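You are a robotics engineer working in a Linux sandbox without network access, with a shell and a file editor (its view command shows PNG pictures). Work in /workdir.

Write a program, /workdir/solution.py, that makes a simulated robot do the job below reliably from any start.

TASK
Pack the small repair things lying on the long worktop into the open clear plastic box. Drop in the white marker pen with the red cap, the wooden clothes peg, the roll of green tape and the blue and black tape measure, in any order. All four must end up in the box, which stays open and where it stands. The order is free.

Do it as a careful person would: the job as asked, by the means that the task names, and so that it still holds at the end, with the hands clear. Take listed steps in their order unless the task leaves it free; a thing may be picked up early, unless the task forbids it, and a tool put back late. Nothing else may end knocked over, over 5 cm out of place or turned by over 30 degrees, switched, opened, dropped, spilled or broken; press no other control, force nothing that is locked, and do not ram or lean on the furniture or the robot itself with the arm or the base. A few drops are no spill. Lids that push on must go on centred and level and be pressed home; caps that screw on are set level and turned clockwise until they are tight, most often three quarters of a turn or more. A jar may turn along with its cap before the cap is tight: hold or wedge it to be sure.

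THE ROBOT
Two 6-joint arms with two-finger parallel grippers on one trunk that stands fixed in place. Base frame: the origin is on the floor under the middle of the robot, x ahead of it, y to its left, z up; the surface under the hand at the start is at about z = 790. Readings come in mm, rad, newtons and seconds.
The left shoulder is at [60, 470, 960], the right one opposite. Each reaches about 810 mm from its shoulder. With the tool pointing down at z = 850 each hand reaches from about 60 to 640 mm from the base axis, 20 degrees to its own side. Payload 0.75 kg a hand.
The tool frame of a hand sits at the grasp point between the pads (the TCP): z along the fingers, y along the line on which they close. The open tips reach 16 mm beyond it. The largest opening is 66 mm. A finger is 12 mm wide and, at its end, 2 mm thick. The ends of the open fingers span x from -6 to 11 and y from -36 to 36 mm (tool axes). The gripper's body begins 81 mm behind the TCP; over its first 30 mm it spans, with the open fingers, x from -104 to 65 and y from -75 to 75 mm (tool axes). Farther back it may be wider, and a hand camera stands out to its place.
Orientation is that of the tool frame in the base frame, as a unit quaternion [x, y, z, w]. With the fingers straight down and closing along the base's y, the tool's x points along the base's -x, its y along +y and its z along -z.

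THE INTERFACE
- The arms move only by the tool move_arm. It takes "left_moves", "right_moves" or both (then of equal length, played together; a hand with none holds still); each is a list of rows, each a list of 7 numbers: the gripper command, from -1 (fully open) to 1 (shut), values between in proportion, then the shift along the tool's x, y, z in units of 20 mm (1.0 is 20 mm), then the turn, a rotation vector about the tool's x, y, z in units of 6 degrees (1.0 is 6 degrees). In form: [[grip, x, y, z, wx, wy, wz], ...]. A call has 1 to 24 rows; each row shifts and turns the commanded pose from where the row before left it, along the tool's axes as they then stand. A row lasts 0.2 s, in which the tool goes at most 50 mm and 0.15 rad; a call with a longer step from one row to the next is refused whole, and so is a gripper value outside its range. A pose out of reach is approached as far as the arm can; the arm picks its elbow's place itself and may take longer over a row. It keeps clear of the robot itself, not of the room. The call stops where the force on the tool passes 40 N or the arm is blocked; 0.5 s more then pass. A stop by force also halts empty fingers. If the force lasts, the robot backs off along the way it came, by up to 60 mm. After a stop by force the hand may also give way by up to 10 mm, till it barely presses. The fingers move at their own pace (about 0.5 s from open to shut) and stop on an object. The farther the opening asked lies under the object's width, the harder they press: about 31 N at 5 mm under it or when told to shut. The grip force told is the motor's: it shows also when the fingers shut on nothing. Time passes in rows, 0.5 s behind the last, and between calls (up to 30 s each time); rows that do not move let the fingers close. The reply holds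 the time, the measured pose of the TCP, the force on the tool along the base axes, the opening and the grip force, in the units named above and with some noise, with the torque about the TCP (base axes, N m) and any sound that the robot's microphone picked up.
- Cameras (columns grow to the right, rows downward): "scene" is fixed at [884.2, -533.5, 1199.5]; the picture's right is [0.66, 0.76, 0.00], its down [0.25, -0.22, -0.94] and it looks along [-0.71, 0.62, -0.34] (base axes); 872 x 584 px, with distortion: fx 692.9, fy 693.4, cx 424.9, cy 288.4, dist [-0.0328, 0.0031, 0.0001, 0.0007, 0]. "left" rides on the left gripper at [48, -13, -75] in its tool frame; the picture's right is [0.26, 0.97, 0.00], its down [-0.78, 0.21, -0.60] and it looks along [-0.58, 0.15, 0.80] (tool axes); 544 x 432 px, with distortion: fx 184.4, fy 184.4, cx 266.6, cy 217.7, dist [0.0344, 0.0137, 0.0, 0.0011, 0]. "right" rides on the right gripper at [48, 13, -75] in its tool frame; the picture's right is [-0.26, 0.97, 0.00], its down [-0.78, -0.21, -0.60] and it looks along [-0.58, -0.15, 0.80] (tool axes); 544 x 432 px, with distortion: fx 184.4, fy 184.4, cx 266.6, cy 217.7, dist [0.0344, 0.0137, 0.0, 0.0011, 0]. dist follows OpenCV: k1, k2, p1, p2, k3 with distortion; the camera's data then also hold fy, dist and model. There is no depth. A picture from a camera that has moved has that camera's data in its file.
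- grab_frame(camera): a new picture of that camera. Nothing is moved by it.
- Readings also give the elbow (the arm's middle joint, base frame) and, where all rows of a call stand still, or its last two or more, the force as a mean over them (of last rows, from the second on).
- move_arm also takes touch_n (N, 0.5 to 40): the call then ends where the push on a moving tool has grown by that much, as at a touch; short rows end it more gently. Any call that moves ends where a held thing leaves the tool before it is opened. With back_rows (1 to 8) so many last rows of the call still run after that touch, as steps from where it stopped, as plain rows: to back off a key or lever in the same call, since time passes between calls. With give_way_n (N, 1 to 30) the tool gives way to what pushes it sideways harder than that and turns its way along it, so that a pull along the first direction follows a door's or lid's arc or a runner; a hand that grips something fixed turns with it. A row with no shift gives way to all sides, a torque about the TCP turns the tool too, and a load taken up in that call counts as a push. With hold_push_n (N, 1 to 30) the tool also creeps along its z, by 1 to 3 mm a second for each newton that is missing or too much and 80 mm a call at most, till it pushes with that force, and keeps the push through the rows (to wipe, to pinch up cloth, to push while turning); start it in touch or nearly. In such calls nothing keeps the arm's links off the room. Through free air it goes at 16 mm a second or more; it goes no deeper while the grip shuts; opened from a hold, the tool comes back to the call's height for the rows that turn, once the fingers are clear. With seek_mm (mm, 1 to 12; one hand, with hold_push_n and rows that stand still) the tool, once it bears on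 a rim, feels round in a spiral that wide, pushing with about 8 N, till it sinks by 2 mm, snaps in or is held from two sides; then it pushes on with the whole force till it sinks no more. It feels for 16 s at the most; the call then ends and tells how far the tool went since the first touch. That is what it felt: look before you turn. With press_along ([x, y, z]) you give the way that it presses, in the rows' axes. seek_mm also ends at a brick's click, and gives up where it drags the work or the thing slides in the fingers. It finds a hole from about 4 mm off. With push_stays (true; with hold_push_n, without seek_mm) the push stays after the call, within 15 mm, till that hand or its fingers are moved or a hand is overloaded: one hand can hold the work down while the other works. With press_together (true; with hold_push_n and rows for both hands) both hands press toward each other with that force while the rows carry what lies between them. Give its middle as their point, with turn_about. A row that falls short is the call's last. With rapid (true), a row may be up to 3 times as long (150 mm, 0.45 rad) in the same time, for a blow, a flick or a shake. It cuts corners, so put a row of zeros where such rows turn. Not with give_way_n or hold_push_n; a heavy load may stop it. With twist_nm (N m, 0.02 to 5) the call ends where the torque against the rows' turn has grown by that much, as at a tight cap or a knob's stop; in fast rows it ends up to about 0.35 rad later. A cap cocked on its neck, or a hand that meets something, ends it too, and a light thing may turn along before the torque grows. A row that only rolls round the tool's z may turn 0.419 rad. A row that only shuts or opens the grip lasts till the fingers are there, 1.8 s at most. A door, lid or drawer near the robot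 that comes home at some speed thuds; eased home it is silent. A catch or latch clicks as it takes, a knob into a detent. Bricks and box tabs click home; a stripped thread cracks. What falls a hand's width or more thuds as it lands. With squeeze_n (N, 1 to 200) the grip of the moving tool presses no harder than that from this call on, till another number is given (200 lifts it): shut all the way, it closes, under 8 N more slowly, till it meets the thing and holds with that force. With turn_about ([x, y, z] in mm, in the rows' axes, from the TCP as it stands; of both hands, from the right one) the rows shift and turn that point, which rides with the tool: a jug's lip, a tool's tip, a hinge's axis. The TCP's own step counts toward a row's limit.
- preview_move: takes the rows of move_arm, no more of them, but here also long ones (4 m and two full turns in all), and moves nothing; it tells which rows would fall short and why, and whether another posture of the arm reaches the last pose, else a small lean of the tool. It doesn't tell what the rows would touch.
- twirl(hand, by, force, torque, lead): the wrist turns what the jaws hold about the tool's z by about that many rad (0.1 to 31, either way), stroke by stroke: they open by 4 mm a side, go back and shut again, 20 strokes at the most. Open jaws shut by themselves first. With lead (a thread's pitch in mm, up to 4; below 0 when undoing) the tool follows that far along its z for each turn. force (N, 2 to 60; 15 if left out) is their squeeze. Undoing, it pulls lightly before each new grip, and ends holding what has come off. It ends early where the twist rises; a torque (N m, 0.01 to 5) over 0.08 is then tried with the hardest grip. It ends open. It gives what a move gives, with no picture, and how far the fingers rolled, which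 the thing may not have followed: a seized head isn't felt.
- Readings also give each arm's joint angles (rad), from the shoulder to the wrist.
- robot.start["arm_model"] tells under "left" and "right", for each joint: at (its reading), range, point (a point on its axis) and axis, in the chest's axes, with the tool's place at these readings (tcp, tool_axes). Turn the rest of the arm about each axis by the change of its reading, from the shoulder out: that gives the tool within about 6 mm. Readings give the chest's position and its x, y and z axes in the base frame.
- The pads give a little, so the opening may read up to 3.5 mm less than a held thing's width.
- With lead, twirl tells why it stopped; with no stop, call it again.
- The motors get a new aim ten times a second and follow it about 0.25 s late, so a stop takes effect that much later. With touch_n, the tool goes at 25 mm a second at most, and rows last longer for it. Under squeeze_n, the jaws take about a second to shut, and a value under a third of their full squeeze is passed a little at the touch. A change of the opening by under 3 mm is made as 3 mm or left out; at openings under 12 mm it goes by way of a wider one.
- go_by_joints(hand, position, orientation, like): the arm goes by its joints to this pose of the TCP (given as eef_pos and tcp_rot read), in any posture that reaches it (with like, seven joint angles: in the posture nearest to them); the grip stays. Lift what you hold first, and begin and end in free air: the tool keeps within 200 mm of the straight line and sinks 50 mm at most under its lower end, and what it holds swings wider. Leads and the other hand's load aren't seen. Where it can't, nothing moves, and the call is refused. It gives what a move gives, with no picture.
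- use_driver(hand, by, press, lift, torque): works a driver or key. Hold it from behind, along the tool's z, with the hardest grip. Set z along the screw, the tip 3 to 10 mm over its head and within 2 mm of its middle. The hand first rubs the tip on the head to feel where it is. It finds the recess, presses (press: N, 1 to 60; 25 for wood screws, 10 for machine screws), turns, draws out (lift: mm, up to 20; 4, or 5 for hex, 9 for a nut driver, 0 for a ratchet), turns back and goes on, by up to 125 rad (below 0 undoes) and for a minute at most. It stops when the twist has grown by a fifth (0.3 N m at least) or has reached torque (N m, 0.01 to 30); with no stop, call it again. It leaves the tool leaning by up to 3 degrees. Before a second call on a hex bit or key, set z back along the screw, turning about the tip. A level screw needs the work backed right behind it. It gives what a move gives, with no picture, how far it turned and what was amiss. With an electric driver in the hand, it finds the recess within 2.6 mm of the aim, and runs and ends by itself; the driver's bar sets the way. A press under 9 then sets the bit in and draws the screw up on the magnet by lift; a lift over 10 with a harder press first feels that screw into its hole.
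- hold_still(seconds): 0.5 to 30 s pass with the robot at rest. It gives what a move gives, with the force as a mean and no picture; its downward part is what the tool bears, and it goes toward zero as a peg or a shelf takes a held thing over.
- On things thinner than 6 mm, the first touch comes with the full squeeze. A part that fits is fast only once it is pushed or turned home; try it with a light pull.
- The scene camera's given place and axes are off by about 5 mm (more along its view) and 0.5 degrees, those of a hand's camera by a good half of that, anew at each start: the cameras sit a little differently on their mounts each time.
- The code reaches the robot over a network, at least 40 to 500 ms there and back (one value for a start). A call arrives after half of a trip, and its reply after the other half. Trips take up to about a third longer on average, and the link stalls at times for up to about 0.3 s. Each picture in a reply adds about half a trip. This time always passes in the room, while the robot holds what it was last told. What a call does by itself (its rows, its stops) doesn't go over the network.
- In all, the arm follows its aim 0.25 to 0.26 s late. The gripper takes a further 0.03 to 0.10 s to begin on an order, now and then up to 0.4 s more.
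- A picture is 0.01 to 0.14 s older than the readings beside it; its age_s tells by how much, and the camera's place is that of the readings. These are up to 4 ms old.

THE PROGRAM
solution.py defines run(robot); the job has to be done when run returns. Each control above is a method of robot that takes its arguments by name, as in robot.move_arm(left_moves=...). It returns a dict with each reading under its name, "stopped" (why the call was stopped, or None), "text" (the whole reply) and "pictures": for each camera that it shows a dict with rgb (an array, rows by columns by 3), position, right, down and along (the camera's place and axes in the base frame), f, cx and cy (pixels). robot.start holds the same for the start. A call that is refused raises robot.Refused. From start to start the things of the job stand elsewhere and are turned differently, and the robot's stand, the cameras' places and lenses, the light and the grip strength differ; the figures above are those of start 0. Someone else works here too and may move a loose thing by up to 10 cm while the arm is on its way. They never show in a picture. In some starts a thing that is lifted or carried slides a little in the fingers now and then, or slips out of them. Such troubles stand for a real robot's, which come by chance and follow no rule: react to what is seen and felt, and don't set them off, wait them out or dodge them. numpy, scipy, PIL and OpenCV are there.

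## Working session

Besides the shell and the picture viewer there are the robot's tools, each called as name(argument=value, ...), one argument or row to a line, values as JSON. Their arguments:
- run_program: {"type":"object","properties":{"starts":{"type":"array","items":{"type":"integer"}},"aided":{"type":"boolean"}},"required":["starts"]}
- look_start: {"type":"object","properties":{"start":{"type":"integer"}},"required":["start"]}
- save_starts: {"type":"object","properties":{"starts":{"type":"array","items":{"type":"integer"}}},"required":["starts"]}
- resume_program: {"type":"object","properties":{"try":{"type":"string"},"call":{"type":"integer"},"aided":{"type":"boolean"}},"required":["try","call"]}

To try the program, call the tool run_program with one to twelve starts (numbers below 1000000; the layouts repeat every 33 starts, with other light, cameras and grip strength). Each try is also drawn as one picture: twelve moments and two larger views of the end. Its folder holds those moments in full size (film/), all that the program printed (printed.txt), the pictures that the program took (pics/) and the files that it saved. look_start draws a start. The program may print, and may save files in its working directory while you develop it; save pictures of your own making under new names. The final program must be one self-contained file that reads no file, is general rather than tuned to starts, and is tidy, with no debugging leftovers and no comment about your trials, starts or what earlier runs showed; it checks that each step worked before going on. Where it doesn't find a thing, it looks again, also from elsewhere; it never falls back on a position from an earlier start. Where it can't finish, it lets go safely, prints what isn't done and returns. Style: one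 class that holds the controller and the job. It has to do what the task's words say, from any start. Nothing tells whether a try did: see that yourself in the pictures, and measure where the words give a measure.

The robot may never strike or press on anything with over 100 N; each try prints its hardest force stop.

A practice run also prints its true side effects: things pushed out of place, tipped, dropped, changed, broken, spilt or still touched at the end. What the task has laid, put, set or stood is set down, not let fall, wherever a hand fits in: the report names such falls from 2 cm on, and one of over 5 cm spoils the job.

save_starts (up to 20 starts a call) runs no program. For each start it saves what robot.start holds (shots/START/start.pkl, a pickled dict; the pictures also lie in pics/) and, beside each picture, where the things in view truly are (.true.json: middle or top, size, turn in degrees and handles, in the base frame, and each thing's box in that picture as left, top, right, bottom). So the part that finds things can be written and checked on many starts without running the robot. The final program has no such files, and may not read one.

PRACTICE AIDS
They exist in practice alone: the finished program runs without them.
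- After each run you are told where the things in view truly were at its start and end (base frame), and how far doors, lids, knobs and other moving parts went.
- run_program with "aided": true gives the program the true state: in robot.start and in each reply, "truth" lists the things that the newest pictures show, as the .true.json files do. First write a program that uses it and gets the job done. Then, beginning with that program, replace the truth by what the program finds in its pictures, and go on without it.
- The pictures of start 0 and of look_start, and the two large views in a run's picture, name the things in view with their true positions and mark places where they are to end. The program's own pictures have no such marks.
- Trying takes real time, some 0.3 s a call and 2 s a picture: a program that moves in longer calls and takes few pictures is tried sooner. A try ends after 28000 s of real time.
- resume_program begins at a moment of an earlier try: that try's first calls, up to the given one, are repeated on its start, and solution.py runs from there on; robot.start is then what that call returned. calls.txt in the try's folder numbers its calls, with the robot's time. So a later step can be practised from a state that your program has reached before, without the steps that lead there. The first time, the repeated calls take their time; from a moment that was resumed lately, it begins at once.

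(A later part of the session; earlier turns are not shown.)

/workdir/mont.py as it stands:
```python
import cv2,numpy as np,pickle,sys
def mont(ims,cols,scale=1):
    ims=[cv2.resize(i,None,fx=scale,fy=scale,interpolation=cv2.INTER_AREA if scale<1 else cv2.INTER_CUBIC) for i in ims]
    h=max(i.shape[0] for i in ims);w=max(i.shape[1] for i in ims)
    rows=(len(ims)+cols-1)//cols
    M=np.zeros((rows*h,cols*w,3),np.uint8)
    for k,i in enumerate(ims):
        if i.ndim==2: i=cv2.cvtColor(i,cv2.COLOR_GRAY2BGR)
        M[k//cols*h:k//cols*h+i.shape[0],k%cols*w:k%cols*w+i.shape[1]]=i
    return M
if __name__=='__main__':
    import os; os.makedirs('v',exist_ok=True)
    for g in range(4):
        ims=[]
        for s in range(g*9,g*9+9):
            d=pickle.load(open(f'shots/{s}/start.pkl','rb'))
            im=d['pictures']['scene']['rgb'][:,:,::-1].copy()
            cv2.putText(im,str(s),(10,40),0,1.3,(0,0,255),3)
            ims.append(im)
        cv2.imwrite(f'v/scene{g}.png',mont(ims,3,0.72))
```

run_program(
  starts=[0],
)

```text
start 0: the program ran to its end; ended at 33 s after 33 calls; force stops 0; side effects: none; picture: runs/004_start0/film.png
truly, at the start (base frame, mm): marker pen middle [385.0, 296.0, 799.0], turned 156.0 degrees; food box middle [499.0, 17.0, 820.0], turned 5.0 degrees; clothes peg middle [473.0, 126.0, 795.0], turned 45.0 degrees; insulating tape middle [409.0, -220.0, 799.0], turned 147.0 degrees; tape measure middle [362.0, -58.0, 823.0], turned 29.0 degrees; teaspoon middle [575.0, -280.0, 797.0], turned -85.0 degrees; mug middle [670.0, -220.0, 837.0], turned -130.0 degrees; tumbler middle [650.0, 20.0, 836.0], turned -90.0 degrees; tumbler middle [700.0, -80.0, 836.0], turned -90.0 degrees; bottle brush middle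 [595.0, 350.0, 822.0], turned -86.0 degrees
truly, at the end (base frame, mm): marker pen middle [385.0, 296.0, 799.0], turned 156.0 degrees; food box middle [499.0, 17.0, 820.0], turned 5.0 degrees; clothes peg middle [473.0, 126.0, 795.0], turned 45.0 degrees; insulating tape middle [409.0, -220.0, 799.0], turned 147.0 degrees; tape measure middle [362.0, -58.0, 823.0], turned 29.0 degrees; top drawer middle [489.0, 278.0, 627.0], slid to 0.0 (shut 0.0, open 400.0); bottle brush middle [595.0, 350.0, 822.0], turned -86.0 degrees; tumbler middle [650.0, 20.0, 836.0], turned -90.0 degrees; adjustable spanner middle [680.0, 220.0, 798.0], turned -78.0 degrees; teaspoon middle [575.0, -280.0, 797.0], turned -85.0 degrees; mug middle [670.0, -220.0, 837.0], turned -130.0 degrees; tumbler middle [700.0, -80.0, 836.0], turned -90.0 degrees
truly, parts that move: top drawer slides from 0 (shut) to 400 (open) mm: 0 at the start, 0 to 0 on the way, 0 at the end; middle drawer slides from 0 (shut) to 400 (open) mm: 0 at the start, 0 to 0 on the way, 0 at the end
 961.1] [ 0.2 -0.1  0. ] [3.6, -1.5, 5.2] 66.1 None
z+20 15.4 [409.1, 173.3, 969.8] [0.8 0.7 0. ] [-11.6, 10.4, -5.5] 66.1 None
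z-20 16.1 [410.9, 172.1, 960.0] [ 0.2 -0.1  0. ] [3.2, -2.3, 7.5] 66.1 None
z+20 16.9 [408.3, 174.2, 966.8] [1.  0.9 0. ] [-9.6, 9.1, -6.3] 66.1 None
z-20 17.7 [410.5, 172.4, 958.9] [0.2 0.  0. ] [4.0, -2.8, 6.5] 66.1 None
z+20 18.4 [408.7, 173.7, 968.6] [1.  0.9 0. ] [-9.5, 8.6, -6.8] 66.1 None
y+20-20 19.4 [408.8, 173.5, 970.4] [0.9 0.8 0. ] [-10.6, 8.9, -5.4] 66.1 None
y+20-20 20.4 [408.6, 173.4, 970.3] [0.9 0.7 0. ] [-10.6, 9.9, -5.6] 66.1 None
x-60 21.5 [351.9, 172.2, 965.0] [ 1.5  1.1 -0.1] [13.2, -12.8, 1.8] 66.1 None
down100 23.1 [351.6, 172.8, 880.3] [ 0.2 -0.2  0. ] [3.7, -2.3, 5.9] 66.1 None
touch 27.2 [351.7, 171.4, 804.5] [ 0.1 -0.3 -0.1] [-1.3, 1.8, 0.6] 66.1 stopped in row 18 (left hand): the force on the tool changed by as much as was asked; the commanded pose now lies on the row's line, as far along as the tool got
time_s: 27.2
left_eef_pos: [351.7, 171.4, 804.5]
left_tcp_rot: [0.001, 1.0, 0.001, 0.003]
left_ft_force: [-1.3, 1.8, 0.6]
left_ft_torque: [-0.32, -0.18, 0.0]
left_width: 66.1
left_grasp_force: 0.0
left_joint angles: [0.799, 0.473, 0.0, 1.808, -0.005, 0.859, 0.801]
left_elbow: [192.2, 333.9, 1200.0]
right_eef_pos: [327.0, -136.7, 1037.2]
right_tcp_rot: [-0.001, 1.0, -0.005, -0.004]
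right_ft_force: [0.4, -0.4, -0.3]
right_ft_torque: [0.04, -0.04, -0.01]
right_width: 66.1
right_grasp_force: 0.1
right_joint angles: [0.895, 0.243, 0.0, 1.328, 0.0, 1.585, 0.894]
right_elbow: [140.9, -369.0, 1237.0]
left joints allow a turn about the tool's z of: [3.84, -2.269]
chest position: [-0.2, 0.0, 960.0]
chest axes: [[1.0, 0.0, 0.0], [0.0, 1.0, 0.0], [0.0, 0.0, 1.0]]
stopped in row 18 (left hand): the force on the tool changed by as much as was asked; the commanded pose now lies on the row's line, as far along as the tool got
zero 27.9 [351.7, 171.4, 804.5] [ 0.2 -0.3 -0.1] [-2.3, 1.6, -0.7] 66.1 None
touch 29.1 [352.1, 171.2, 804.5] [ 0.1 -0.3  0.2] [-2.3, 1.9, 0.0] 66.1 stopped in row 3 (left hand): the force on the tool changed by as much as was asked; the commanded pose now lies on the row's line, as far along as the tool got
up3 29.8 [351.1, 172.3, 804.7] [0.5 0.  0.1] [-4.1, 5.5, -3.3] 66.1 None
up3 30.6 [350.3, 173.2, 805.1] [0.7 0.2 0.1] [-2.4, 1.4, -4.4] 66.1 None
up3 31.4 [349.4, 173.9, 805.0] [1.  0.3 0.1] [-0.8, 1.5, -6.2] 66.1 None
up100 32.9 [348.1, 173.6, 899.9] [1.4 0.9 0. ] [-1.5, 1.8, -8.4] 66.1 None
```

```bash
cd /workdir; head -24 runs/004_start0/printed.txt; ls runs/004_start0; cat > ana1.py <<'E'
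import pickle,numpy as np
from scipy.spatial.transform import Rotation as Ro
np.set_printoptions(precision=3,suppress=True,linewidth=200)
log=pickle.load(open('runs/004_start0/log.pkl','rb'))
m=log[0][2]['arm_model']['left']
I=[0,1,3,4,5,6]
def fk(q):
    R=np.eye(3);t=np.array([0,0,960.]);ax=[];pt=[]
    for j,i in enumerate(I):
        a=np.array(m['axis'][i]);a/=np.linalg.norm(a);p=np.array(m['point'][i])
        ax.append(R@a);pt.append(R@p+t)
        r=Ro.from_rotvec(a*(q[j]-m['at'][i])).as_matrix()
        t=t+R@(p-r@p);R=R@r
    P=R@m['tcp']+t; A=R@np.array(m['tool_axes']).T
    J=np.array([np.r_[np.cross(a,P-p)/1000,a] for a,p in zip(ax,pt)]).T
    return P,A,J
cmd=np.array([310.6,171.6,1073.1]);Rc=Ro.from_quat(log[0][2]['left_tcp_rot'])
for tag,rows,r in log[1:26]:
    for w in rows: cmd=cmd+Rc.apply(np.array(w[1:4])*20)
    q=np.array(r['left_joint angles'])[I]
    P,A,J=fk(q)
    tau=J.T@np.r_[r['left_ft_force'],r['left_ft_torque']]
    e=np.r_[(cmd-r['left_eef_pos'])/1000,(Ro.from_quat([0,1,0,0])*Ro.from_quat(r['left_tcp_rot']).inv()).as_rotvec()]
    print(f'{tag:8s}',np.round(P-r['left_eef_pos'],1),np.round(e[:3]*1000,1),'dq',np.linalg.solve(J,e),'tau',np.round(tau,2))
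E
python3 ana1.py
```

```text
/workdir/runs/004_start0 True
x+100 1.6 [407.5, 172.9, 1074.2] [0.5 0.3 0. ] [-16.2, 14.0, -12.3] 66.1 None
down100 3.1 [411.4, 171.1, 976.5] [0.3 0.3 0.1] [6.6, -4.3, 4.9] 66.1 None
y+3 3.9 [409.8, 172.5, 971.7] [0.7 0.6 0.1] [8.5, -7.4, 6.4] 66.1 None
y-3 4.7 [409.8, 172.5, 971.6] [0.7 0.6 0.1] [-3.6, 3.6, -2.3] 66.1 None
y+3 5.4 [409.8, 172.5, 971.4] [0.7 0.6 0.1] [8.1, -8.1, 4.5] 66.1 None
y-3 6.2 [409.7, 172.6, 971.3] [0.7 0.6 0.1] [3.7, -2.2, 2.0] 66.1 None
y+3 7.0 [409.6, 172.6, 971.1] [0.7 0.6 0.1] [9.2, -9.1, 5.3] 66.1 None
y-3 7.7 [409.5, 172.6, 971.0] [0.7 0.6 0.1] [-2.2, 2.7, -1.3] 66.1 None
y+3 8.5 [409.0, 172.8, 970.0] [0.9 0.8 0.1] [9.9, -10.7, 4.8] 66.1 None
y-3 9.2 [409.0, 173.0, 969.8] [0.9 0.8 0.1] [-2.6, 3.0, -2.5] 66.1 None
y+20 10.0 [409.1, 188.8, 962.1] [1.5 1.6 0. ] [16.3, -13.6, 3.4] 66.1 None
y-20 10.8 [408.6, 174.3, 974.1] [0.5 0.3 0. ] [-13.5, 13.8, -4.8] 66.1 None
y+20 11.6 [409.3, 189.3, 962.2] [1.5 1.6 0. ] [15.7, -13.8, 2.1] 66.1 None
y-20 12.3 [408.3, 175.0, 974.0] [0.5 0.3 0. ] [-14.0, 13.0, -4.8] 66.1 None
y+20 13.1 [409.8, 188.7, 962.8] [1.5 1.6 0. ] [15.8, -14.1, 1.6] 66.1 None
y-20 13.8 [409.4, 174.1, 975.7] [0.5 0.3 0. ] [-14.2, 12.8, -5.0] 66.1 None
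z-20 14.6 [410.9, 172.3, 961.1] [ 0.2 -0.1  0. ] [3.6, -1.5, 5.2] 66.1 None
z+20 15.4 [409.1, 173.3, 969.8] [0.8 0.7 0. ] [-11.6, 10.4, -5.5] 66.1 None
z-20 16.1 [410.9, 172.1, 960.0] [ 0.2 -0.1  0. ] [3.2, -2.3, 7.5] 66.1 None
z+20 16.9 [408.3, 174.2, 966.8] [1.  0.9 0. ] [-9.6, 9.1, -6.3] 66.1 None
z-20 17.7 [410.5, 172.4, 958.9] [0.2 0.  0. ] [4.0, -2.8, 6.5] 66.1 None
z+20 18.4 [408.7, 173.7, 968.6] [1.  0.9 0. ] [-9.5, 8.6, -6.8] 66.1 None
y+20-20 19.4 [408.8, 173.5, 970.4] [0.9 0.8 0. ] [-10.6, 8.9, -5.4] 66.1 None
calls.txt
film
film.png
log.pkl
pics
printed.txt
solution.py
x+100    [-0.2 -0.2 -0.5] [ 3.1 -1.3 -1.7] dq [-0.003  0.004 -0.001  0.002 -0.013 -0.003] tau [-0.04  2.9   6.39  0.09  3.96 -0.01]
down100  [ 0.4  0.2 -0.4] [-1.4  1.5 -4. ] dq [-0.001 -0.011  0.031  0.001 -0.028 -0.003] tau [-0.49 -1.86 -3.05 -0.12 -1.28  0.03]
y+3      [ 0.   0.4 -0.9] [0.2 3.1 0.8] dq [-0.007 -0.018  0.025  0.003 -0.022 -0.009] tau [ 0.   -2.46 -4.29  0.11 -1.87  0.06]
y-3      [ 0.2  0.3 -0.8] [0.2 0.1 0.9] dq [-0.002 -0.011  0.014  0.003 -0.018 -0.004] tau [-0.19  0.97  1.89 -0.01  0.98 -0.  ]
y+3      [ 0.2  0.3 -0.6] [0.2 3.1 1.1] dq [-0.007 -0.018  0.024  0.003 -0.022 -0.009] tau [ 0.37 -1.65 -3.84  0.25 -1.98  0.06]
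y-3      [ 0.3  0.2 -0.5] [0.3 0.  1.2] dq [-0.002 -0.011  0.013  0.003 -0.017 -0.004] tau [-0.34 -0.68 -1.44 -0.07 -0.65  0.01]
y+3      [ 0.5  0.1 -0.6] [0.4 3.  1.4] dq [-0.007 -0.018  0.022  0.003 -0.02  -0.009] tau [ 0.38 -1.99 -4.42  0.27 -2.25  0.07]
y-3      [ 0.6  0.1 -0.5] [0.5 0.  1.5] dq [-0.002 -0.01   0.011  0.003 -0.016 -0.004] tau [-0.27  0.45  1.11 -0.07  0.56 -0.02]
y+3      [ 0.4  0.5 -0.6] [1.  2.8 2.5] dq [-0.007 -0.02   0.022  0.003 -0.023 -0.01 ] tau [ 0.77 -1.71 -4.63  0.38 -2.52  0.03]
y-3      [0.4 0.4 0.5] [ 1.  -0.4  2.7] dq [-0.002 -0.013  0.011  0.003 -0.019 -0.005] tau [-0.27  1.09  1.68 -0.08  0.76 -0.01]
y+20     [-0.   0.1 -0.3] [ 0.9  3.8 10.6] dq [-0.009 -0.039  0.024  0.002 -0.023 -0.009] tau [ 0.13 -1.14 -6.1   0.15 -3.86  0.03]
y-20     [ 0.  -0.3  0.2] [ 1.4 -1.7 -1.6] dq [-0.     0.002  0.003  0.002 -0.014 -0.   ] tau [-0.74  1.65  5.84 -0.33  3.56 -0.07]
y+20     [0.3 0.3 0. ] [ 0.7  3.3 10.5] dq [-0.008 -0.039  0.023  0.002 -0.023 -0.008] tau [ 0.39 -0.57 -5.66  0.26 -3.83  0.02]
y-20     [ 0.2  0.2 -0.3] [ 1.7 -2.4 -1.5] dq [ 0.001  0.004 -0.001  0.002 -0.013  0.   ] tau [-0.34  1.61  5.78 -0.16  3.49 -0.06]
y+20     [-0.4 -0.1 -0.5] [0.2 3.9 9.9] dq [-0.008 -0.041  0.029  0.002 -0.026 -0.008] tau [ 0.41 -0.36 -5.59  0.27 -3.91  0.06]
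y-20     [ 0.4  0.1 -0.3] [ 0.6 -1.5 -3.2] dq [ 0.001 -0.     0.011  0.002 -0.021  0.   ] tau [-0.29  1.72  5.84 -0.11  3.53  0.01]
z-20     [-0.  -0.2 -0. ] [-1.   0.5 -8.6] dq [-0.001  0.001  0.027  0.004 -0.03  -0.002] tau [-0.53 -2.08 -2.17 -0.22 -0.43 -0.02]
z+20     [-0.   0.3 -0.4] [ 0.9 -0.7  2.7] dq [-0.001 -0.01   0.007  0.003 -0.015 -0.002] tau [-0.2   2.1   5.19 -0.    2.82  0.01]
z-20     [-0.4  0.2 -0.1] [-1.   0.7 -7.5] dq [-0.002  0.     0.025  0.004 -0.026 -0.002] tau [-0.11 -3.15 -2.92 -0.01 -0.49 -0.04]
z+20     [ 0.2 -0.1  0.5] [ 1.7 -1.6  5.7] dq [-0.001 -0.012 -0.001  0.003 -0.011 -0.002] tau [-0.3   2.5   4.85 -0.11  2.33 -0.03]
z-20     [-0.   0.   0.4] [-0.6  0.4 -6.4] dq [-0.001  0.     0.022  0.003 -0.024 -0.002] tau [-0.21 -2.72 -2.89 -0.05 -0.7  -0.  ]
z+20     [0.  0.2 0.2] [ 1.3 -1.1  3.9] dq [-0.001 -0.013  0.007  0.003 -0.018 -0.002] tau [-0.15  2.73  4.9  -0.02  2.26 -0.04]
y+20-20  [0.2 0.2 0.2] [ 1.2 -0.9  2.1] dq [-0.002 -0.011  0.009  0.003 -0.02  -0.002] tau [ 0.05  2.01  4.68  0.04  2.43 -0.01]
y+20-20  [0.2 0.5 0. ] [ 1.4 -0.8  2.2] dq [-0.003 -0.009  0.007  0.004 -0.017 -0.003] tau [-0.28  2.11  4.91 -0.12  2.57 -0.03]
x-60     [-0.3 -0.3  0. ] [-1.9  0.4  7.9] dq [ 0.001 -0.033  0.02   0.004 -0.02   0.002] tau [-0.18 -0.37 -5.2  -0.13 -3.37 -0.02]
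```

```bash
cd /workdir; cat > dev.py <<'E'
import numpy as np, pickle
from scipy.spatial.transform import Rotation as Ro
DOWN=np.diag([-1.,1,-1])
def pose(yaw=0,tilt=0,tdir=0):
    """yaw deg about z, then lean fingers by tilt deg toward azimuth tdir"""
    a=np.radians(tdir)
    return Ro.from_rotvec(np.radians(tilt)*np.array([np.sin(a),-np.cos(a),0])).as_matrix()@Ro.from_euler('z',yaw,degrees=True).as_matrix()@DOWN
class Dev:
    def __init__(s,robot):
        s.r=robot; s.last=robot.start; s.log=[]; s.grip={'left':-1,'right':-1}
        s.cmd={h:[np.array(robot.start[h+'_eef_pos'],float),Ro.from_quat(robot.start[h+'_tcp_rot']).as_matrix()] for h in s.grip}
        s.start={k:v for k,v in robot.start.items()}
    def go(s,h,p,R,grip=None,step=30,**kw):
        if grip is not None: s.grip[h]=grip
        p0,R0=s.cmd[h]; p=np.array(p,float); w=Ro.from_matrix(R0.T@R).as_rotvec()
        n=int(max(1,np.ceil(np.linalg.norm(p-p0)/step),np.ceil(np.linalg.norm(w)/0.12)))
        rows=[[s.grip[h],*((R0@Ro.from_rotvec(w*i/n).as_matrix()).T@(p-p0)/n/20),*(np.degrees(w)/n/6)] for i in range(n)]
        rows=[[float(v) for v in r] for r in rows]
        for i in range(0,n,24):
            s.last=s.r.move_arm(**{h+'_moves':rows[i:i+24]},**kw)
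            if s.last['stopped']: print('STOP',s.last['stopped'])
        s.cmd[h]=[p,R]
        print(h,np.round(p),s.last[h+'_eef_pos'],np.round(np.degrees(Ro.from_matrix(Ro.from_quat(s.last[h+'_tcp_rot']).as_matrix()@R.T).as_rotvec()),1), s.last.get(h+' hand fell short',''), [k for k in s.last if 'short' in k])
    def snap(s,cam,tag=''):
        r=s.r.grab_frame(camera=cam)
        s.log.append(dict(cam=cam,tag=tag,pic=r['pictures'][cam],read={k:v for k,v in s.last.items() if k!='pictures'},cmd={h:[x.copy() for x in c] for h,c in s.cmd.items()},truth=r.get('truth')))
    def save(s):
        pickle.dump(dict(start=s.start,log=s.log),open('log.pkl','wb'))
E
cat > solution.py <<'E'
import sys; sys.path.insert(0,'/workdir')
from dev import *
def run(robot):
    d=Dev(robot)
    d.go('right',[300,-330,1050],pose(),1)
    d.go('left',[300,330,1050],pose(),1)
    d.snap('scene')
    for h,s in (('left',1),('right',-1)):
        for x,y,z,yaw,t in [(330,300,1000,0,0),(420,300,980,0,15),(430,160,980,-15,20),(340,150,980,0,0),(320,10,980,-20,10),(420,30,980,-25,25),(420,30,930,-25,25),(360,200,930,60,0),(360,200,930,-90,0)]:
            d.go(h,[x,s*y,z],pose(s*yaw,t,s*yaw),1)
            d.snap(h)
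        d.go(h,[300,s*330,1050],pose(),-1); d.snap(h,'open')
        d.go(h,[300,s*330,1050],pose(),0); d.snap(h,'half')
    d.save()
E
```

```text
(no output)
```

run_program(
  starts=[0,3,11],
  aided=true,
)

```text
start 0: the program ran to its end; ended at 49 s after 47 calls; force stops 0; side effects: none; picture: runs/005_start0/film.png
truly, at the start (base frame, mm): marker pen middle [385.0, 296.0, 799.0], turned 156.0 degrees; food box middle [499.0, 17.0, 820.0], turned 5.0 degrees; clothes peg middle [473.0, 126.0, 795.0], turned 45.0 degrees; insulating tape middle [409.0, -220.0, 799.0], turned 147.0 degrees; tape measure middle [362.0, -58.0, 823.0], turned 29.0 degrees; teaspoon middle [575.0, -280.0, 797.0], turned -85.0 degrees; mug middle [670.0, -220.0, 837.0], turned -130.0 degrees; tumbler middle [650.0, 20.0, 836.0], turned -90.0 degrees; tumbler middle [700.0, -80.0, 836.0], turned -90.0 degrees; bottle brush middle [595.0, 350.0, 822.0], turned -86.0 degrees
truly, at the end (base frame, mm): marker pen middle [385.0, 296.0, 799.0], turned 156.0 degrees; food box middle [499.0, 17.0, 820.0], turned 5.0 degrees; clothes peg middle [473.0, 126.0, 795.0], turned 45.0 degrees; insulating tape middle [409.0, -220.0, 799.0], turned 147.0 degrees; tape measure middle [362.0, -58.0, 823.0], turned 29.0 degrees; teaspoon middle [575.0, -280.0, 797.0], turned -85.0 degrees; bottle brush middle [595.0, 350.0, 822.0], turned -86.0 degrees; measuring jug middle [635.0, -495.0, 862.0], turned -90.0 degrees; mug middle [670.0, -220.0, 837.0], turned -130.0 degrees
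truly, parts that move: top drawer slides from 0 (shut) to 400 (open) mm: 0 at the start, 0 to 0 on the way, 0 at the end
right [ 300. -330. 1050.] [302.4, -326.9, 1047.1] [0.3 0.3 0.1]  []
left [ 300.  330. 1050.] [301.9, 325.9, 1048.1] [0.1 0.7 0. ]  []
left [ 330.  300. 1000.] [329.5, 299.8, 1003.9] [-0.5 -0.2  0. ]  []
left [420. 300. 980.] [414.9, 299.9, 981.0] [-0.7  0.6 -0.2]  []
left [430. 160. 980.] [427.2, 162.7, 983.8] [-0.1  0.3  0.5]  []
left [340. 150. 980.] [339.3, 152.7, 982.1] [-0.2 -0.3 -0.2]  []
left [320.  10. 980.] [317.1, 13.2, 982.2] [0.1 0.2 0.4]  []
left [420.  30. 980.] [416.7, 28.6, 970.9] [0.9 0.9 0.1]  []
left [420.  30. 930.] [419.2, 29.6, 939.3] [-0.5 -0.2 -0.3]  []
left [360. 200. 930.] [361.2, 196.4, 920.7] [ 0.4  0.7 -0.7]  []
left [360. 200. 930.] [358.6, 198.9, 922.2] [0.3 1.  0.2]  []
left [ 300.  330. 1050.] [303.5, 327.8, 1047.8] [-0.5  0.3 -0.5]  []
left [ 300.  330. 1050.] [302.7, 329.2, 1047.5] [-0.1  0.5  0. ]  []
right [ 330. -300. 1000.] [329.7, -301.1, 1006.5] [ 1.  -0.5  0. ]  []
right [ 420. -300.  980.] [413.9, -300.2, 981.5] [0.7 0.4 0.2]  []
right [ 430. -160.  980.] [427.1, -164.2, 982.1] [ 0.4  0.4 -0.3]  []
right [ 340. -150.  980.] [340.0, -152.2, 983.3] [ 0.2 -0.5  0.1]  []
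right [320. -10. 980.] [319.5, -13.7, 982.9] [ 0.4  0.1 -0.4]  []
right [420. -30. 980.] [417.0, -27.1, 975.3] [-0.4  0.9 -0.1]  []
right [420. -30. 930.] [417.4, -27.2, 939.5] [ 0.8 -0.2  0.1]  []
right [ 360. -200.  930.] [360.9, -197.0, 922.0] [-0.2  0.5  0.7]  []
right [ 360. -200.  930.] [360.1, -199.3, 922.1] [-0.3  0.8 -0.3]  []
right [ 300. -330. 1050.] [301.2, -326.9, 1045.4] [0.2 0.8 0.6]  []
right [ 300. -330. 1050.] [301.2, -327.9, 1046.1] [0.2 0.8 0. ]  []

start 3: the program ran to its end; ended at 73 s after 47 calls; force stops 0; side effects: none; picture: runs/005_start3/film.png
truly, at the start (base frame, mm): marker pen middle [360.0, 262.0, 799.0], turned -5.0 degrees; food box middle [493.0, 32.0, 820.0], turned 14.0 degrees; clothes peg middle [503.0, 242.0, 795.0], turned -56.0 degrees; insulating tape middle [364.0, -133.0, 799.0], turned 161.0 degrees; tape measure middle [327.0, 64.0, 823.0], turned 157.0 degrees; teaspoon middle [575.0, -280.0, 797.0], turned -85.0 degrees; tumbler middle [650.0, 20.0, 836.0], turned -90.0 degrees; mug middle [670.0, -220.0, 837.0], turned -130.0 degrees; tumbler middle [700.0, -80.0, 836.0], turned -90.0 degrees
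truly, at the end (base frame, mm): marker pen middle [360.0, 262.0, 799.0], turned -5.0 degrees; food box middle [493.0, 32.0, 820.0], turned 14.0 degrees; clothes peg middle [503.0, 242.0, 795.0], turned -56.0 degrees; insulating tape middle [364.0, -133.0, 799.0], turned 161.0 degrees; tape measure middle [327.0, 64.0, 823.0], turned 157.0 degrees; teaspoon middle [575.0, -280.0, 797.0], turned -85.0 degrees; bottle brush middle [595.0, 350.0, 822.0], turned -86.0 degrees; measuring jug middle [635.0, -495.0, 862.0], turned -90.0 degrees
truly, parts that move: top drawer slides from 0 (shut) to 400 (open) mm: 0 at the start, 0 to 0 on the way, 0 at the end; kitchen scale tare button slides from 0 (shut) to 2 (open) mm: -0 at the start, -0 to -0 on the way, -0 at the end
right [ 300. -330. 1050.] [300.8, -328.1, 1048.6] [0.6 0.5 0. ]  []
left [ 300.  330. 1050.] [301.1, 327.5, 1049.0] [0.1 0.3 0.1]  []
left [ 330.  300. 1000.] [329.8, 301.9, 1005.5] [-0.5 -0.6  0. ]  []
left [420. 300. 980.] [414.4, 301.3, 979.9] [-0.3  0.6 -0. ]  []
left [430. 160. 980.] [427.7, 164.3, 980.5] [-0.2  0.4  0.4]  []
left [340. 150. 980.] [341.4, 152.5, 980.8] [ 0.1 -0.6 -0.3]  []
left [320.  10. 980.] [319.2, 12.9, 980.2] [-0.   0.1  0.5]  []
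left [420.  30. 980.] [418.0, 28.4, 967.2] [1.1 1.  0.1]  []
left [420.  30. 930.] [419.4, 28.8, 937.5] [-0.2 -0.3 -0.1]  []
left [360. 200. 930.] [361.1, 196.8, 921.5] [ 0.6  0.5 -0.8]  []
left [360. 200. 930.] [360.5, 200.0, 922.2] [0.7 0.7 0.5]  []
left [ 300.  330. 1050.] [301.7, 326.8, 1047.5] [-0.2  0.2 -0.7]  []
left [ 300.  330. 1050.] [301.1, 328.0, 1047.1] [-0.1  0.3 -0.5]  []
right [ 330. -300. 1000.] [329.3, -302.0, 1006.0] [ 1.3 -0.5 -0.1]  []
right [ 420. -300.  980.] [415.0, -300.2, 982.0] [0.6 0.6 0.4]  []
right [ 430. -160.  980.] [427.5, -163.8, 982.9] [ 0.6  0.2 -0.4]  []
right [ 340. -150.  980.] [340.8, -153.0, 984.3] [ 0.5 -0.3  0.3]  []
right [320. -10. 980.] [320.1, -12.1, 984.5] [ 0.4 -0.3 -0.3]  []
right [420. -30. 980.] [417.6, -28.2, 970.5] [-0.8  1.1 -0.2]  []
right [420. -30. 930.] [418.5, -28.1, 939.1] [ 0.6 -0.2  0.1]  []
right [ 360. -200.  930.] [359.9, -197.7, 923.1] [-0.2  0.4  0.7]  []
right [ 360. -200.  930.] [358.4, -199.2, 923.6] [-0.2  0.7 -0.1]  []
right [ 300. -330. 1050.] [301.7, -328.3, 1047.7] [0.7 0.1 0.6]  []
right [ 300. -330. 1050.] [300.4, -329.7, 1047.4] [0.5 0.5 0.1]  []

start 11: the program ran to its end; ended at 50 s after 47 calls; force stops 0; side effects: none; picture: runs/005_start11/film.png
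truly, at the start (base frame, mm): marker pen middle [449.0, 213.0, 799.0], turned -175.0 degrees; food box middle [513.0, -13.0, 820.0], turned -146.0 degrees; clothes peg middle [506.0, 133.0, 795.0], turned 32.0 degrees; insulating tape middle [483.0, -184.0, 799.0], turned 122.0 degrees; tape measure middle [357.0, -21.0, 823.0], turned 75.0 degrees; bottle brush middle [645.0, 350.0, 822.0], turned -86.0 degrees; tumbler middle [700.0, 20.0, 836.0], turned -90.0 degrees; adjustable spanner middle [730.0, 220.0, 798.0], turned -78.0 degrees
truly, at the end (base frame, mm): marker pen middle [449.0, 213.0, 799.0], turned -175.0 degrees; food box middle [513.0, -13.0, 820.0], turned -146.0 degrees; clothes peg middle [506.0, 133.0, 795.0], turned 32.0 degrees; insulating tape middle [483.0, -184.0, 799.0], turned 122.0 degrees; tape measure middle [357.0, -21.0, 823.0], turned 75.0 degrees; teaspoon middle [625.0, -280.0, 797.0], turned -85.0 degrees; bottle brush middle [645.0, 350.0, 822.0], turned -86.0 degrees
truly, parts that move: top drawer slides from 0 (shut) to 400 (open) mm: 0 at the start, 0 to 0 on the way, 0 at the end
right [ 300. -330. 1050.] [301.2, -327.5, 1048.1] [-0.1  0.8  0. ]  []
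left [ 300.  330. 1050.] [301.2, 325.9, 1047.7] [ 0.1  0.3 -0.1]  []
left [ 330.  300. 1000.] [329.1, 300.7, 1005.7] [-0.6 -0.7 -0.2]  []
left [420. 300. 980.] [414.5, 299.5, 982.0] [-0.4  0.2 -0.4]  []
left [430. 160. 980.] [428.2, 162.6, 982.4] [-0.2 -0.1  0.5]  []
left [340. 150. 980.] [341.2, 152.2, 982.1] [ 0.  -0.7 -0.1]  []
left [320.  10. 980.] [319.8, 13.2, 982.1] [-0.  -0.   0.4]  []
left [420.  30. 980.] [418.1, 27.9, 971.1] [0.7 0.7 0.2]  []
left [420.  30. 930.] [419.4, 27.7, 937.8] [-0.5 -0.3 -0.2]  []
left [360. 200. 930.] [361.2, 197.2, 921.4] [ 0.6  0.5 -0.4]  []
left [360. 200. 930.] [359.9, 200.0, 921.9] [0.6 0.7 0.2]  []
left [ 300.  330. 1050.] [301.4, 327.7, 1046.3] [-0.1  0.3 -0.7]  []
left [ 300.  330. 1050.] [301.1, 328.2, 1046.5] [ 0.   0.3 -0.3]  []
right [ 330. -300. 1000.] [329.3, -302.3, 1006.4] [ 0.8 -0.5 -0.1]  []
right [ 420. -300.  980.] [413.7, -300.2, 981.3] [0.5 0.7 0.3]  []
right [ 430. -160.  980.] [427.8, -162.3, 981.9] [ 0.4  0.3 -0.4]  []
right [ 340. -150.  980.] [340.0, -152.3, 982.6] [ 0.3 -0.2  0.1]  []
right [320. -10. 980.] [319.2, -13.7, 982.4] [ 0.2  0.1 -0.6]  []
right [420. -30. 980.] [418.3, -28.5, 971.6] [-0.6  0.9 -0.1]  []
right [420. -30. 930.] [418.9, -28.0, 939.3] [ 0.7 -0.2  0.3]  []
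right [ 360. -200.  930.] [361.1, -196.7, 921.9] [-0.4  0.6  0.6]  []
right [ 360. -200.  930.] [359.9, -199.3, 921.8] [-0.3  1.  -0.2]  []
right [ 300. -330. 1050.] [302.3, -328.3, 1045.5] [0.3 0.6 0.8]  []
right [ 300. -330. 1050.] [302.2, -329.5, 1046.0] [0.3 0.6 0.3]  []
```

```bash
cd /workdir; cat > m3.py <<'E'
from mont import *
L=pickle.load(open('runs/005_start3/log.pkl','rb'))['log']
ims=[e['pic']['rgb'][:,:,::-1] for e in L if e['cam']=='left']+[L[17]['pic']['rgb'][:,:,::-1]]
cv2.imwrite('v/a.png',mont(ims,4,0.9))
E
python3 m3.py
```

```text
(no output)
```

View /workdir/v/a.png

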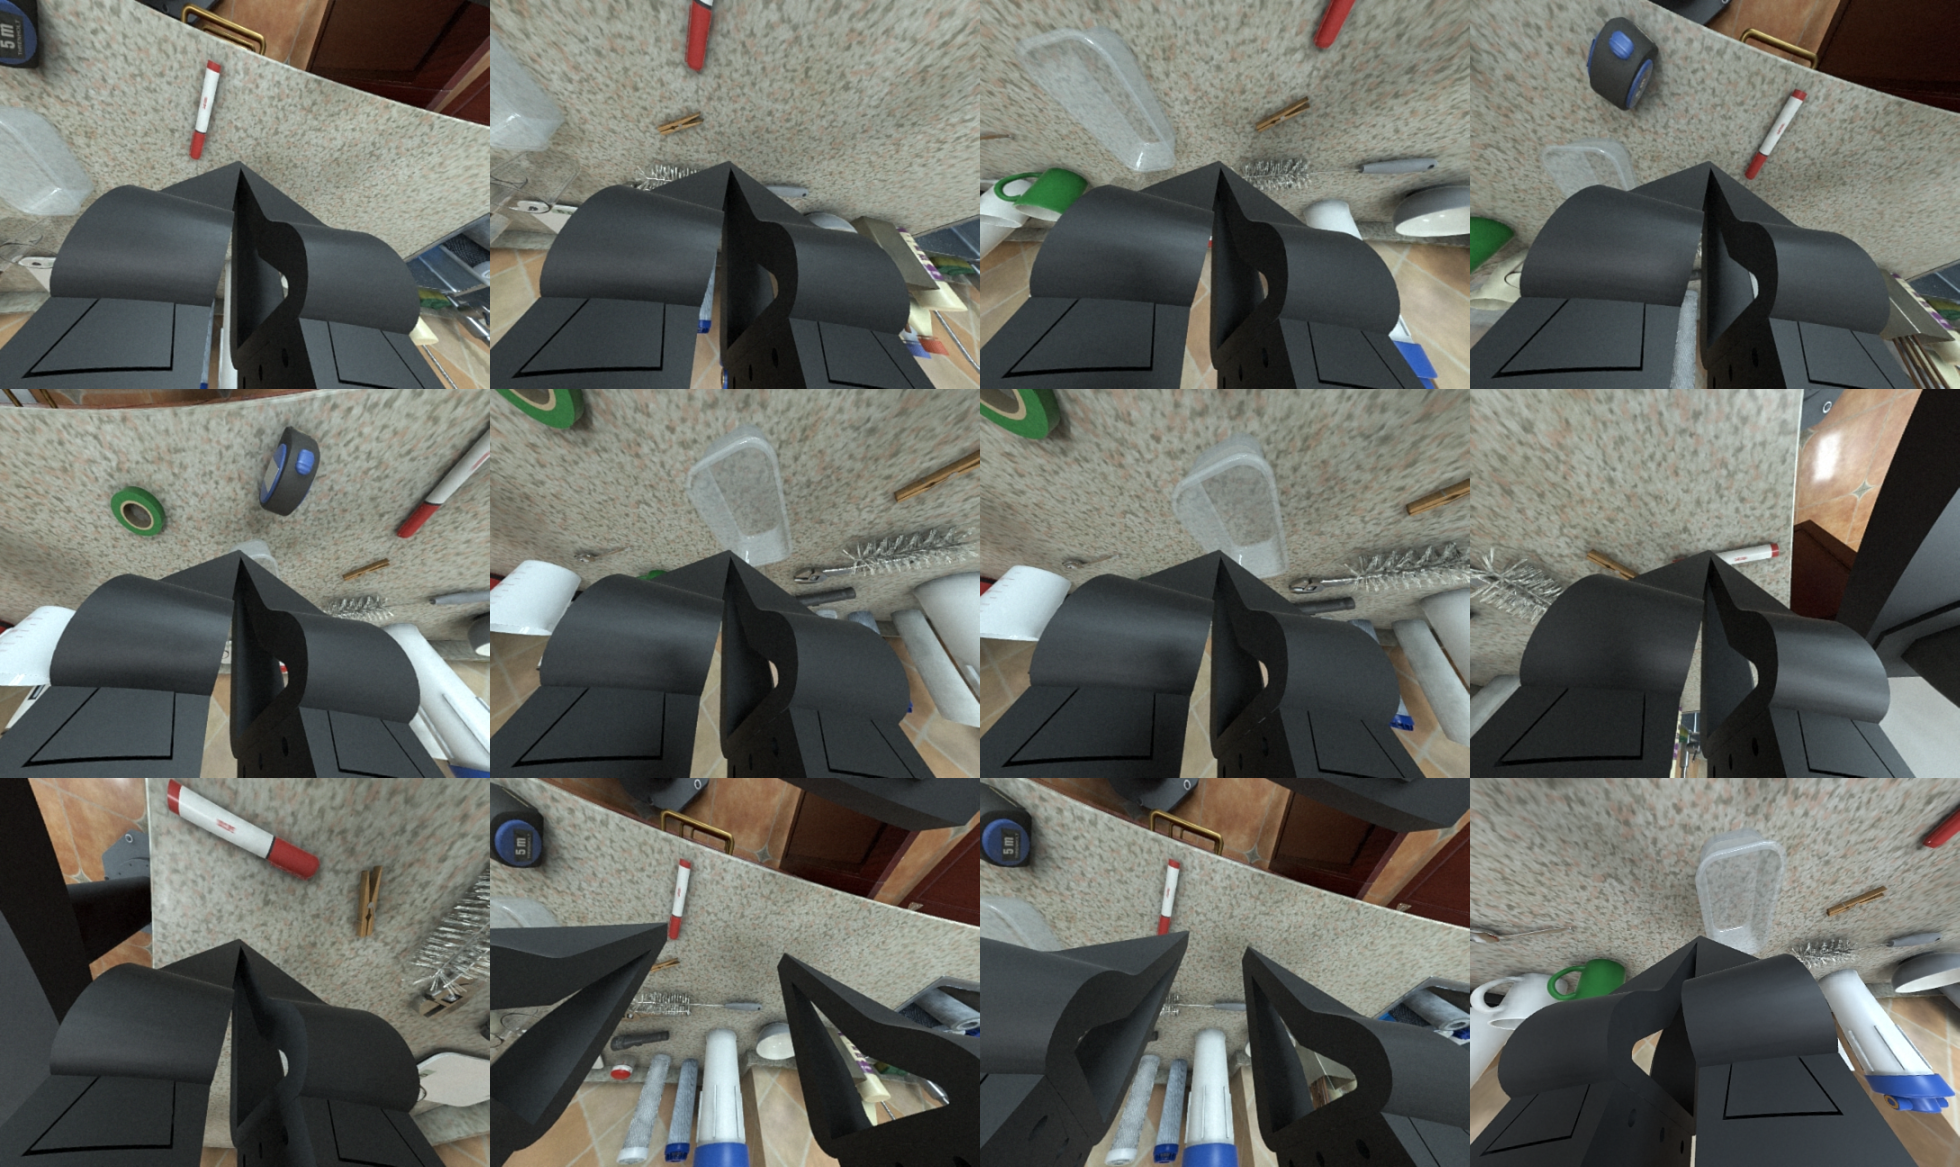

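```bash
cd /workdir; cat > vis.py <<'E'
import cv2, numpy as np
from scipy.optimize import least_squares
from scipy.spatial.transform import Rotation
TABLE=790.
X0,X1,Y0,Y1=170,780,-520,560
def rot(w): return cv2.Rodrigues(np.asarray(w,float))[0]
def rotvec(R): return Rotation.from_matrix(R).as_rotvec()
class View:
    def __init__(s,pic,name):
        s.name=name; s.rgb=np.ascontiguousarray(pic['rgb'])
        s.K=np.array([[pic['f'],0,pic['cx']],[0,pic.get('fy',pic['f']),pic['cy']],[0,0,1.]])
        s.dist=np.array(pic.get('dist',np.zeros(5)),float)
        u,_,vt=np.linalg.svd(np.array([pic['right'],pic['down'],pic['along']],float).T)
        s.R=u@vt; s.p=np.array(pic['position'],float)
        s.R0,s.p0=s.R.copy(),s.p.copy()
        s.gray=cv2.cvtColor(s.rgb,cv2.COLOR_RGB2GRAY).astype(np.float32)
        h,w=s.gray.shape
        s.free=np.ones((h,w),np.uint8)
        g=cv2.GaussianBlur(s.gray,(0,0),1.5)
        if name!='scene':
            s.free[200:]=0
        s.free[cv2.dilate((g<0.45*np.percentile(g[:200] if name!='scene' else g[h//2:],70)).astype(np.uint8),np.ones((5,5)))>0]=0
    def project(s,P,R=None,p=None):
        c=(np.asarray(P)-(s.p if p is None else p))@(s.R if R is None else R)
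        z=np.maximum(c[...,2],1.); x=np.clip(c[...,0]/z,-2.5,2.5); y=np.clip(c[...,1]/z,-2.5,2.5)
        k1,k2,p1,p2,k3=s.dist; r=x*x+y*y; g=1+r*(k1+r*(k2+r*k3))
        return np.stack([s.K[0,0]*(x*g+2*p1*x*y+p2*(r+2*x*x))+s.K[0,2],s.K[1,1]*(y*g+2*p2*x*y+p1*(r+2*y*y))+s.K[1,2]],-1)
    def ortho(s,img,z=TABLE):
        if not hasattr(View,'G'): 
            View.G=np.stack(np.meshgrid(np.arange(Y0,Y1),np.arange(X0,X1))[::-1]+(np.zeros((X1-X0,Y1-Y0)),),-1).astype(np.float32)
        uv=s.project(View.G+np.float32([0,0,z])).astype(np.float32)
        return [cv2.remap(i,uv,None,cv2.INTER_LINEAR) for i in img]
    def texture(s):
        g,m=s.ortho([np.log(s.gray+10),s.free.astype(np.float32)])
        d=np.linalg.norm(View.G+np.float32([0,0,TABLE])-s.p,axis=-1)
        res=d*d/(s.p[2]-TABLE)/s.K[0,0]*((View.G+np.float32([0,0,TABLE])-s.p)@s.R[:,2]/d)**1.5
        m=((m>0.99)&(res<(4 if s.name!='scene' else 9))).astype(np.float32)
        b=lambda a,t: cv2.GaussianBlur(a*m,(0,0),t)/(cv2.GaussianBlur(m,(0,0),t)+1e-4)
        t=(b(g,1.0)-b(g,5))
        t=np.clip(t/np.sqrt(b(t*t,8)+1e-5),-2.5,2.5)*m
        return t,m,res
def match(a,ma,b,mb,reach,size=32,step=20,least=0.4):
    out=[];h=size//2
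    ok=cv2.blur(ma,(size,size))>0.9
    ok&=cv2.blur(mb,(size,size))>0.5
    e=h+reach
    for i in range(e,a.shape[0]-e,step):
        for j in range(e,a.shape[1]-e,step):
            if not ok[i,j]: continue
            c=cv2.matchTemplate(b[i-e:i+e,j-e:j+e],a[i-h:i+h,j-h:j+h],cv2.TM_CCOEFF_NORMED)
            c[np.abs(c)>0.9999]=0
            _,v,_,(x,y)=cv2.minMaxLoc(c)
            if v<least or min(x,y)==0 or max(x,y)==2*reach: continue
            sub=lambda l,r: 0.5*(l-r)/(l-2*v+r-1e-9)
            out.append([i-.5+X0,j-.5+Y0,i-.5+X0+y-reach+sub(c[y-1,x],c[y+1,x]),j-.5+Y0+x-reach+sub(c[y,x-1],c[y,x+1]),v])
    return np.array(out).reshape(-1,5)
E
cat > t1.py <<'E'
from vis import *; from mont import *; import time
D=pickle.load(open('runs/005_start3/log.pkl','rb'));L=D['log']
V=[View(e['pic'],e['cam']) for e in L if not e['tag']]
t=time.time();T=[v.texture() for v in V];print(time.time()-t)
cv2.imwrite('v/a.png',mont([np.uint8(T[k][0]*50+128) for k in (0,1,4,6)],2,0.9))
for k in range(1,len(V)):
    o=''
    for ref in (0,4):
        t=time.time()
        m=match(T[k][0],T[k][1],T[ref][0],T[ref][1],45)
        if len(m)>4:
            H,inl=cv2.findHomography(m[:,:2],m[:,2:4],cv2.RANSAC,2.5); inl=inl.ravel()>0
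            o+=f' | {len(m)} {inl.sum()} {np.median(m[inl,4]):.2f} {np.round(np.median(m[inl,2:4]-m[inl,:2],0))} {time.time()-t:.2f}'
        else: o+=' | -'
    print(k,V[k].name,o)
E
python3 t1.py
```

```text
2.1603004932403564
1 left  | 148 114 0.87 [-2. 40.] 0.03 | 167 140 0.93 [-2.  6.] 0.02
2 left  | 222 182 0.86 [-1. 37.] 0.04 | 32 21 0.90 [-2. -6.] 0.01
3 left  | 259 202 0.85 [ 4. 29.] 0.04 | 69 49 0.88 [ 3. -5.] 0.01
4 left  | 166 140 0.87 [ 2. 33.] 0.03 | 203 196 0.92 [-0.  0.] 0.03
5 left  | 191 175 0.86 [ 7. 25.] 0.03 | 120 106 0.92 [ 3. -7.] 0.02
6 left  | 211 170 0.85 [ 7. 21.] 0.03 | 75 55 0.91 [  5. -17.] 0.01
7 left  | 180 157 0.87 [ 5. 20.] 0.03 | 78 56 0.92 [  2. -18.] 0.01
8 left  | 96 84 0.89 [-5. 29.] 0.02 | 62 49 0.95 [-5. -3.] 0.01
9 left  | 79 65 0.88 [ 1. 26.] 0.01 | 47 37 0.92 [ 1. -6.] 0.01
10 right  | 146 130 0.86 [12. -6.] 0.02 | 53 31 0.82 [ 14. -40.] 0.01
11 right  | 99 78 0.86 [18.  1.] 0.02 | 32 20 0.80 [ 15. -36.] 0.01
12 right  | 197 160 0.83 [10.  8.] 0.03 | 62 38 0.82 [  5. -27.] 0.01
13 right  | 166 143 0.82 [ 8. -1.] 0.02 | 76 64 0.84 [  5. -35.] 0.01
14 right  | 224 206 0.85 [1. 4.] 0.03 | 131 115 0.83 [  4. -27.] 0.02
15 right  | 243 211 0.83 [ 6. 11.] 0.04 | 80 60 0.81 [ -4. -22.] 0.01
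16 right  | 214 192 0.82 [ 6. 11.] 0.03 | 82 64 0.81 [ -3. -22.] 0.01
17 right  | 74 65 0.86 [ 2. -6.] 0.01 | 20 6 0.53 [26. 21.] 0.01
18 right  | 50 44 0.83 [-8.  6.] 0.01 | -/workdir/vis.py:36: RuntimeWarning: invalid value encountered in power
  res=d*d/(s.p[2]-TABLE)/s.K[0,0]*((View.G+np.float32([0,0,TABLE])-s.p)@s.R[:,2]/d)**1.5
```

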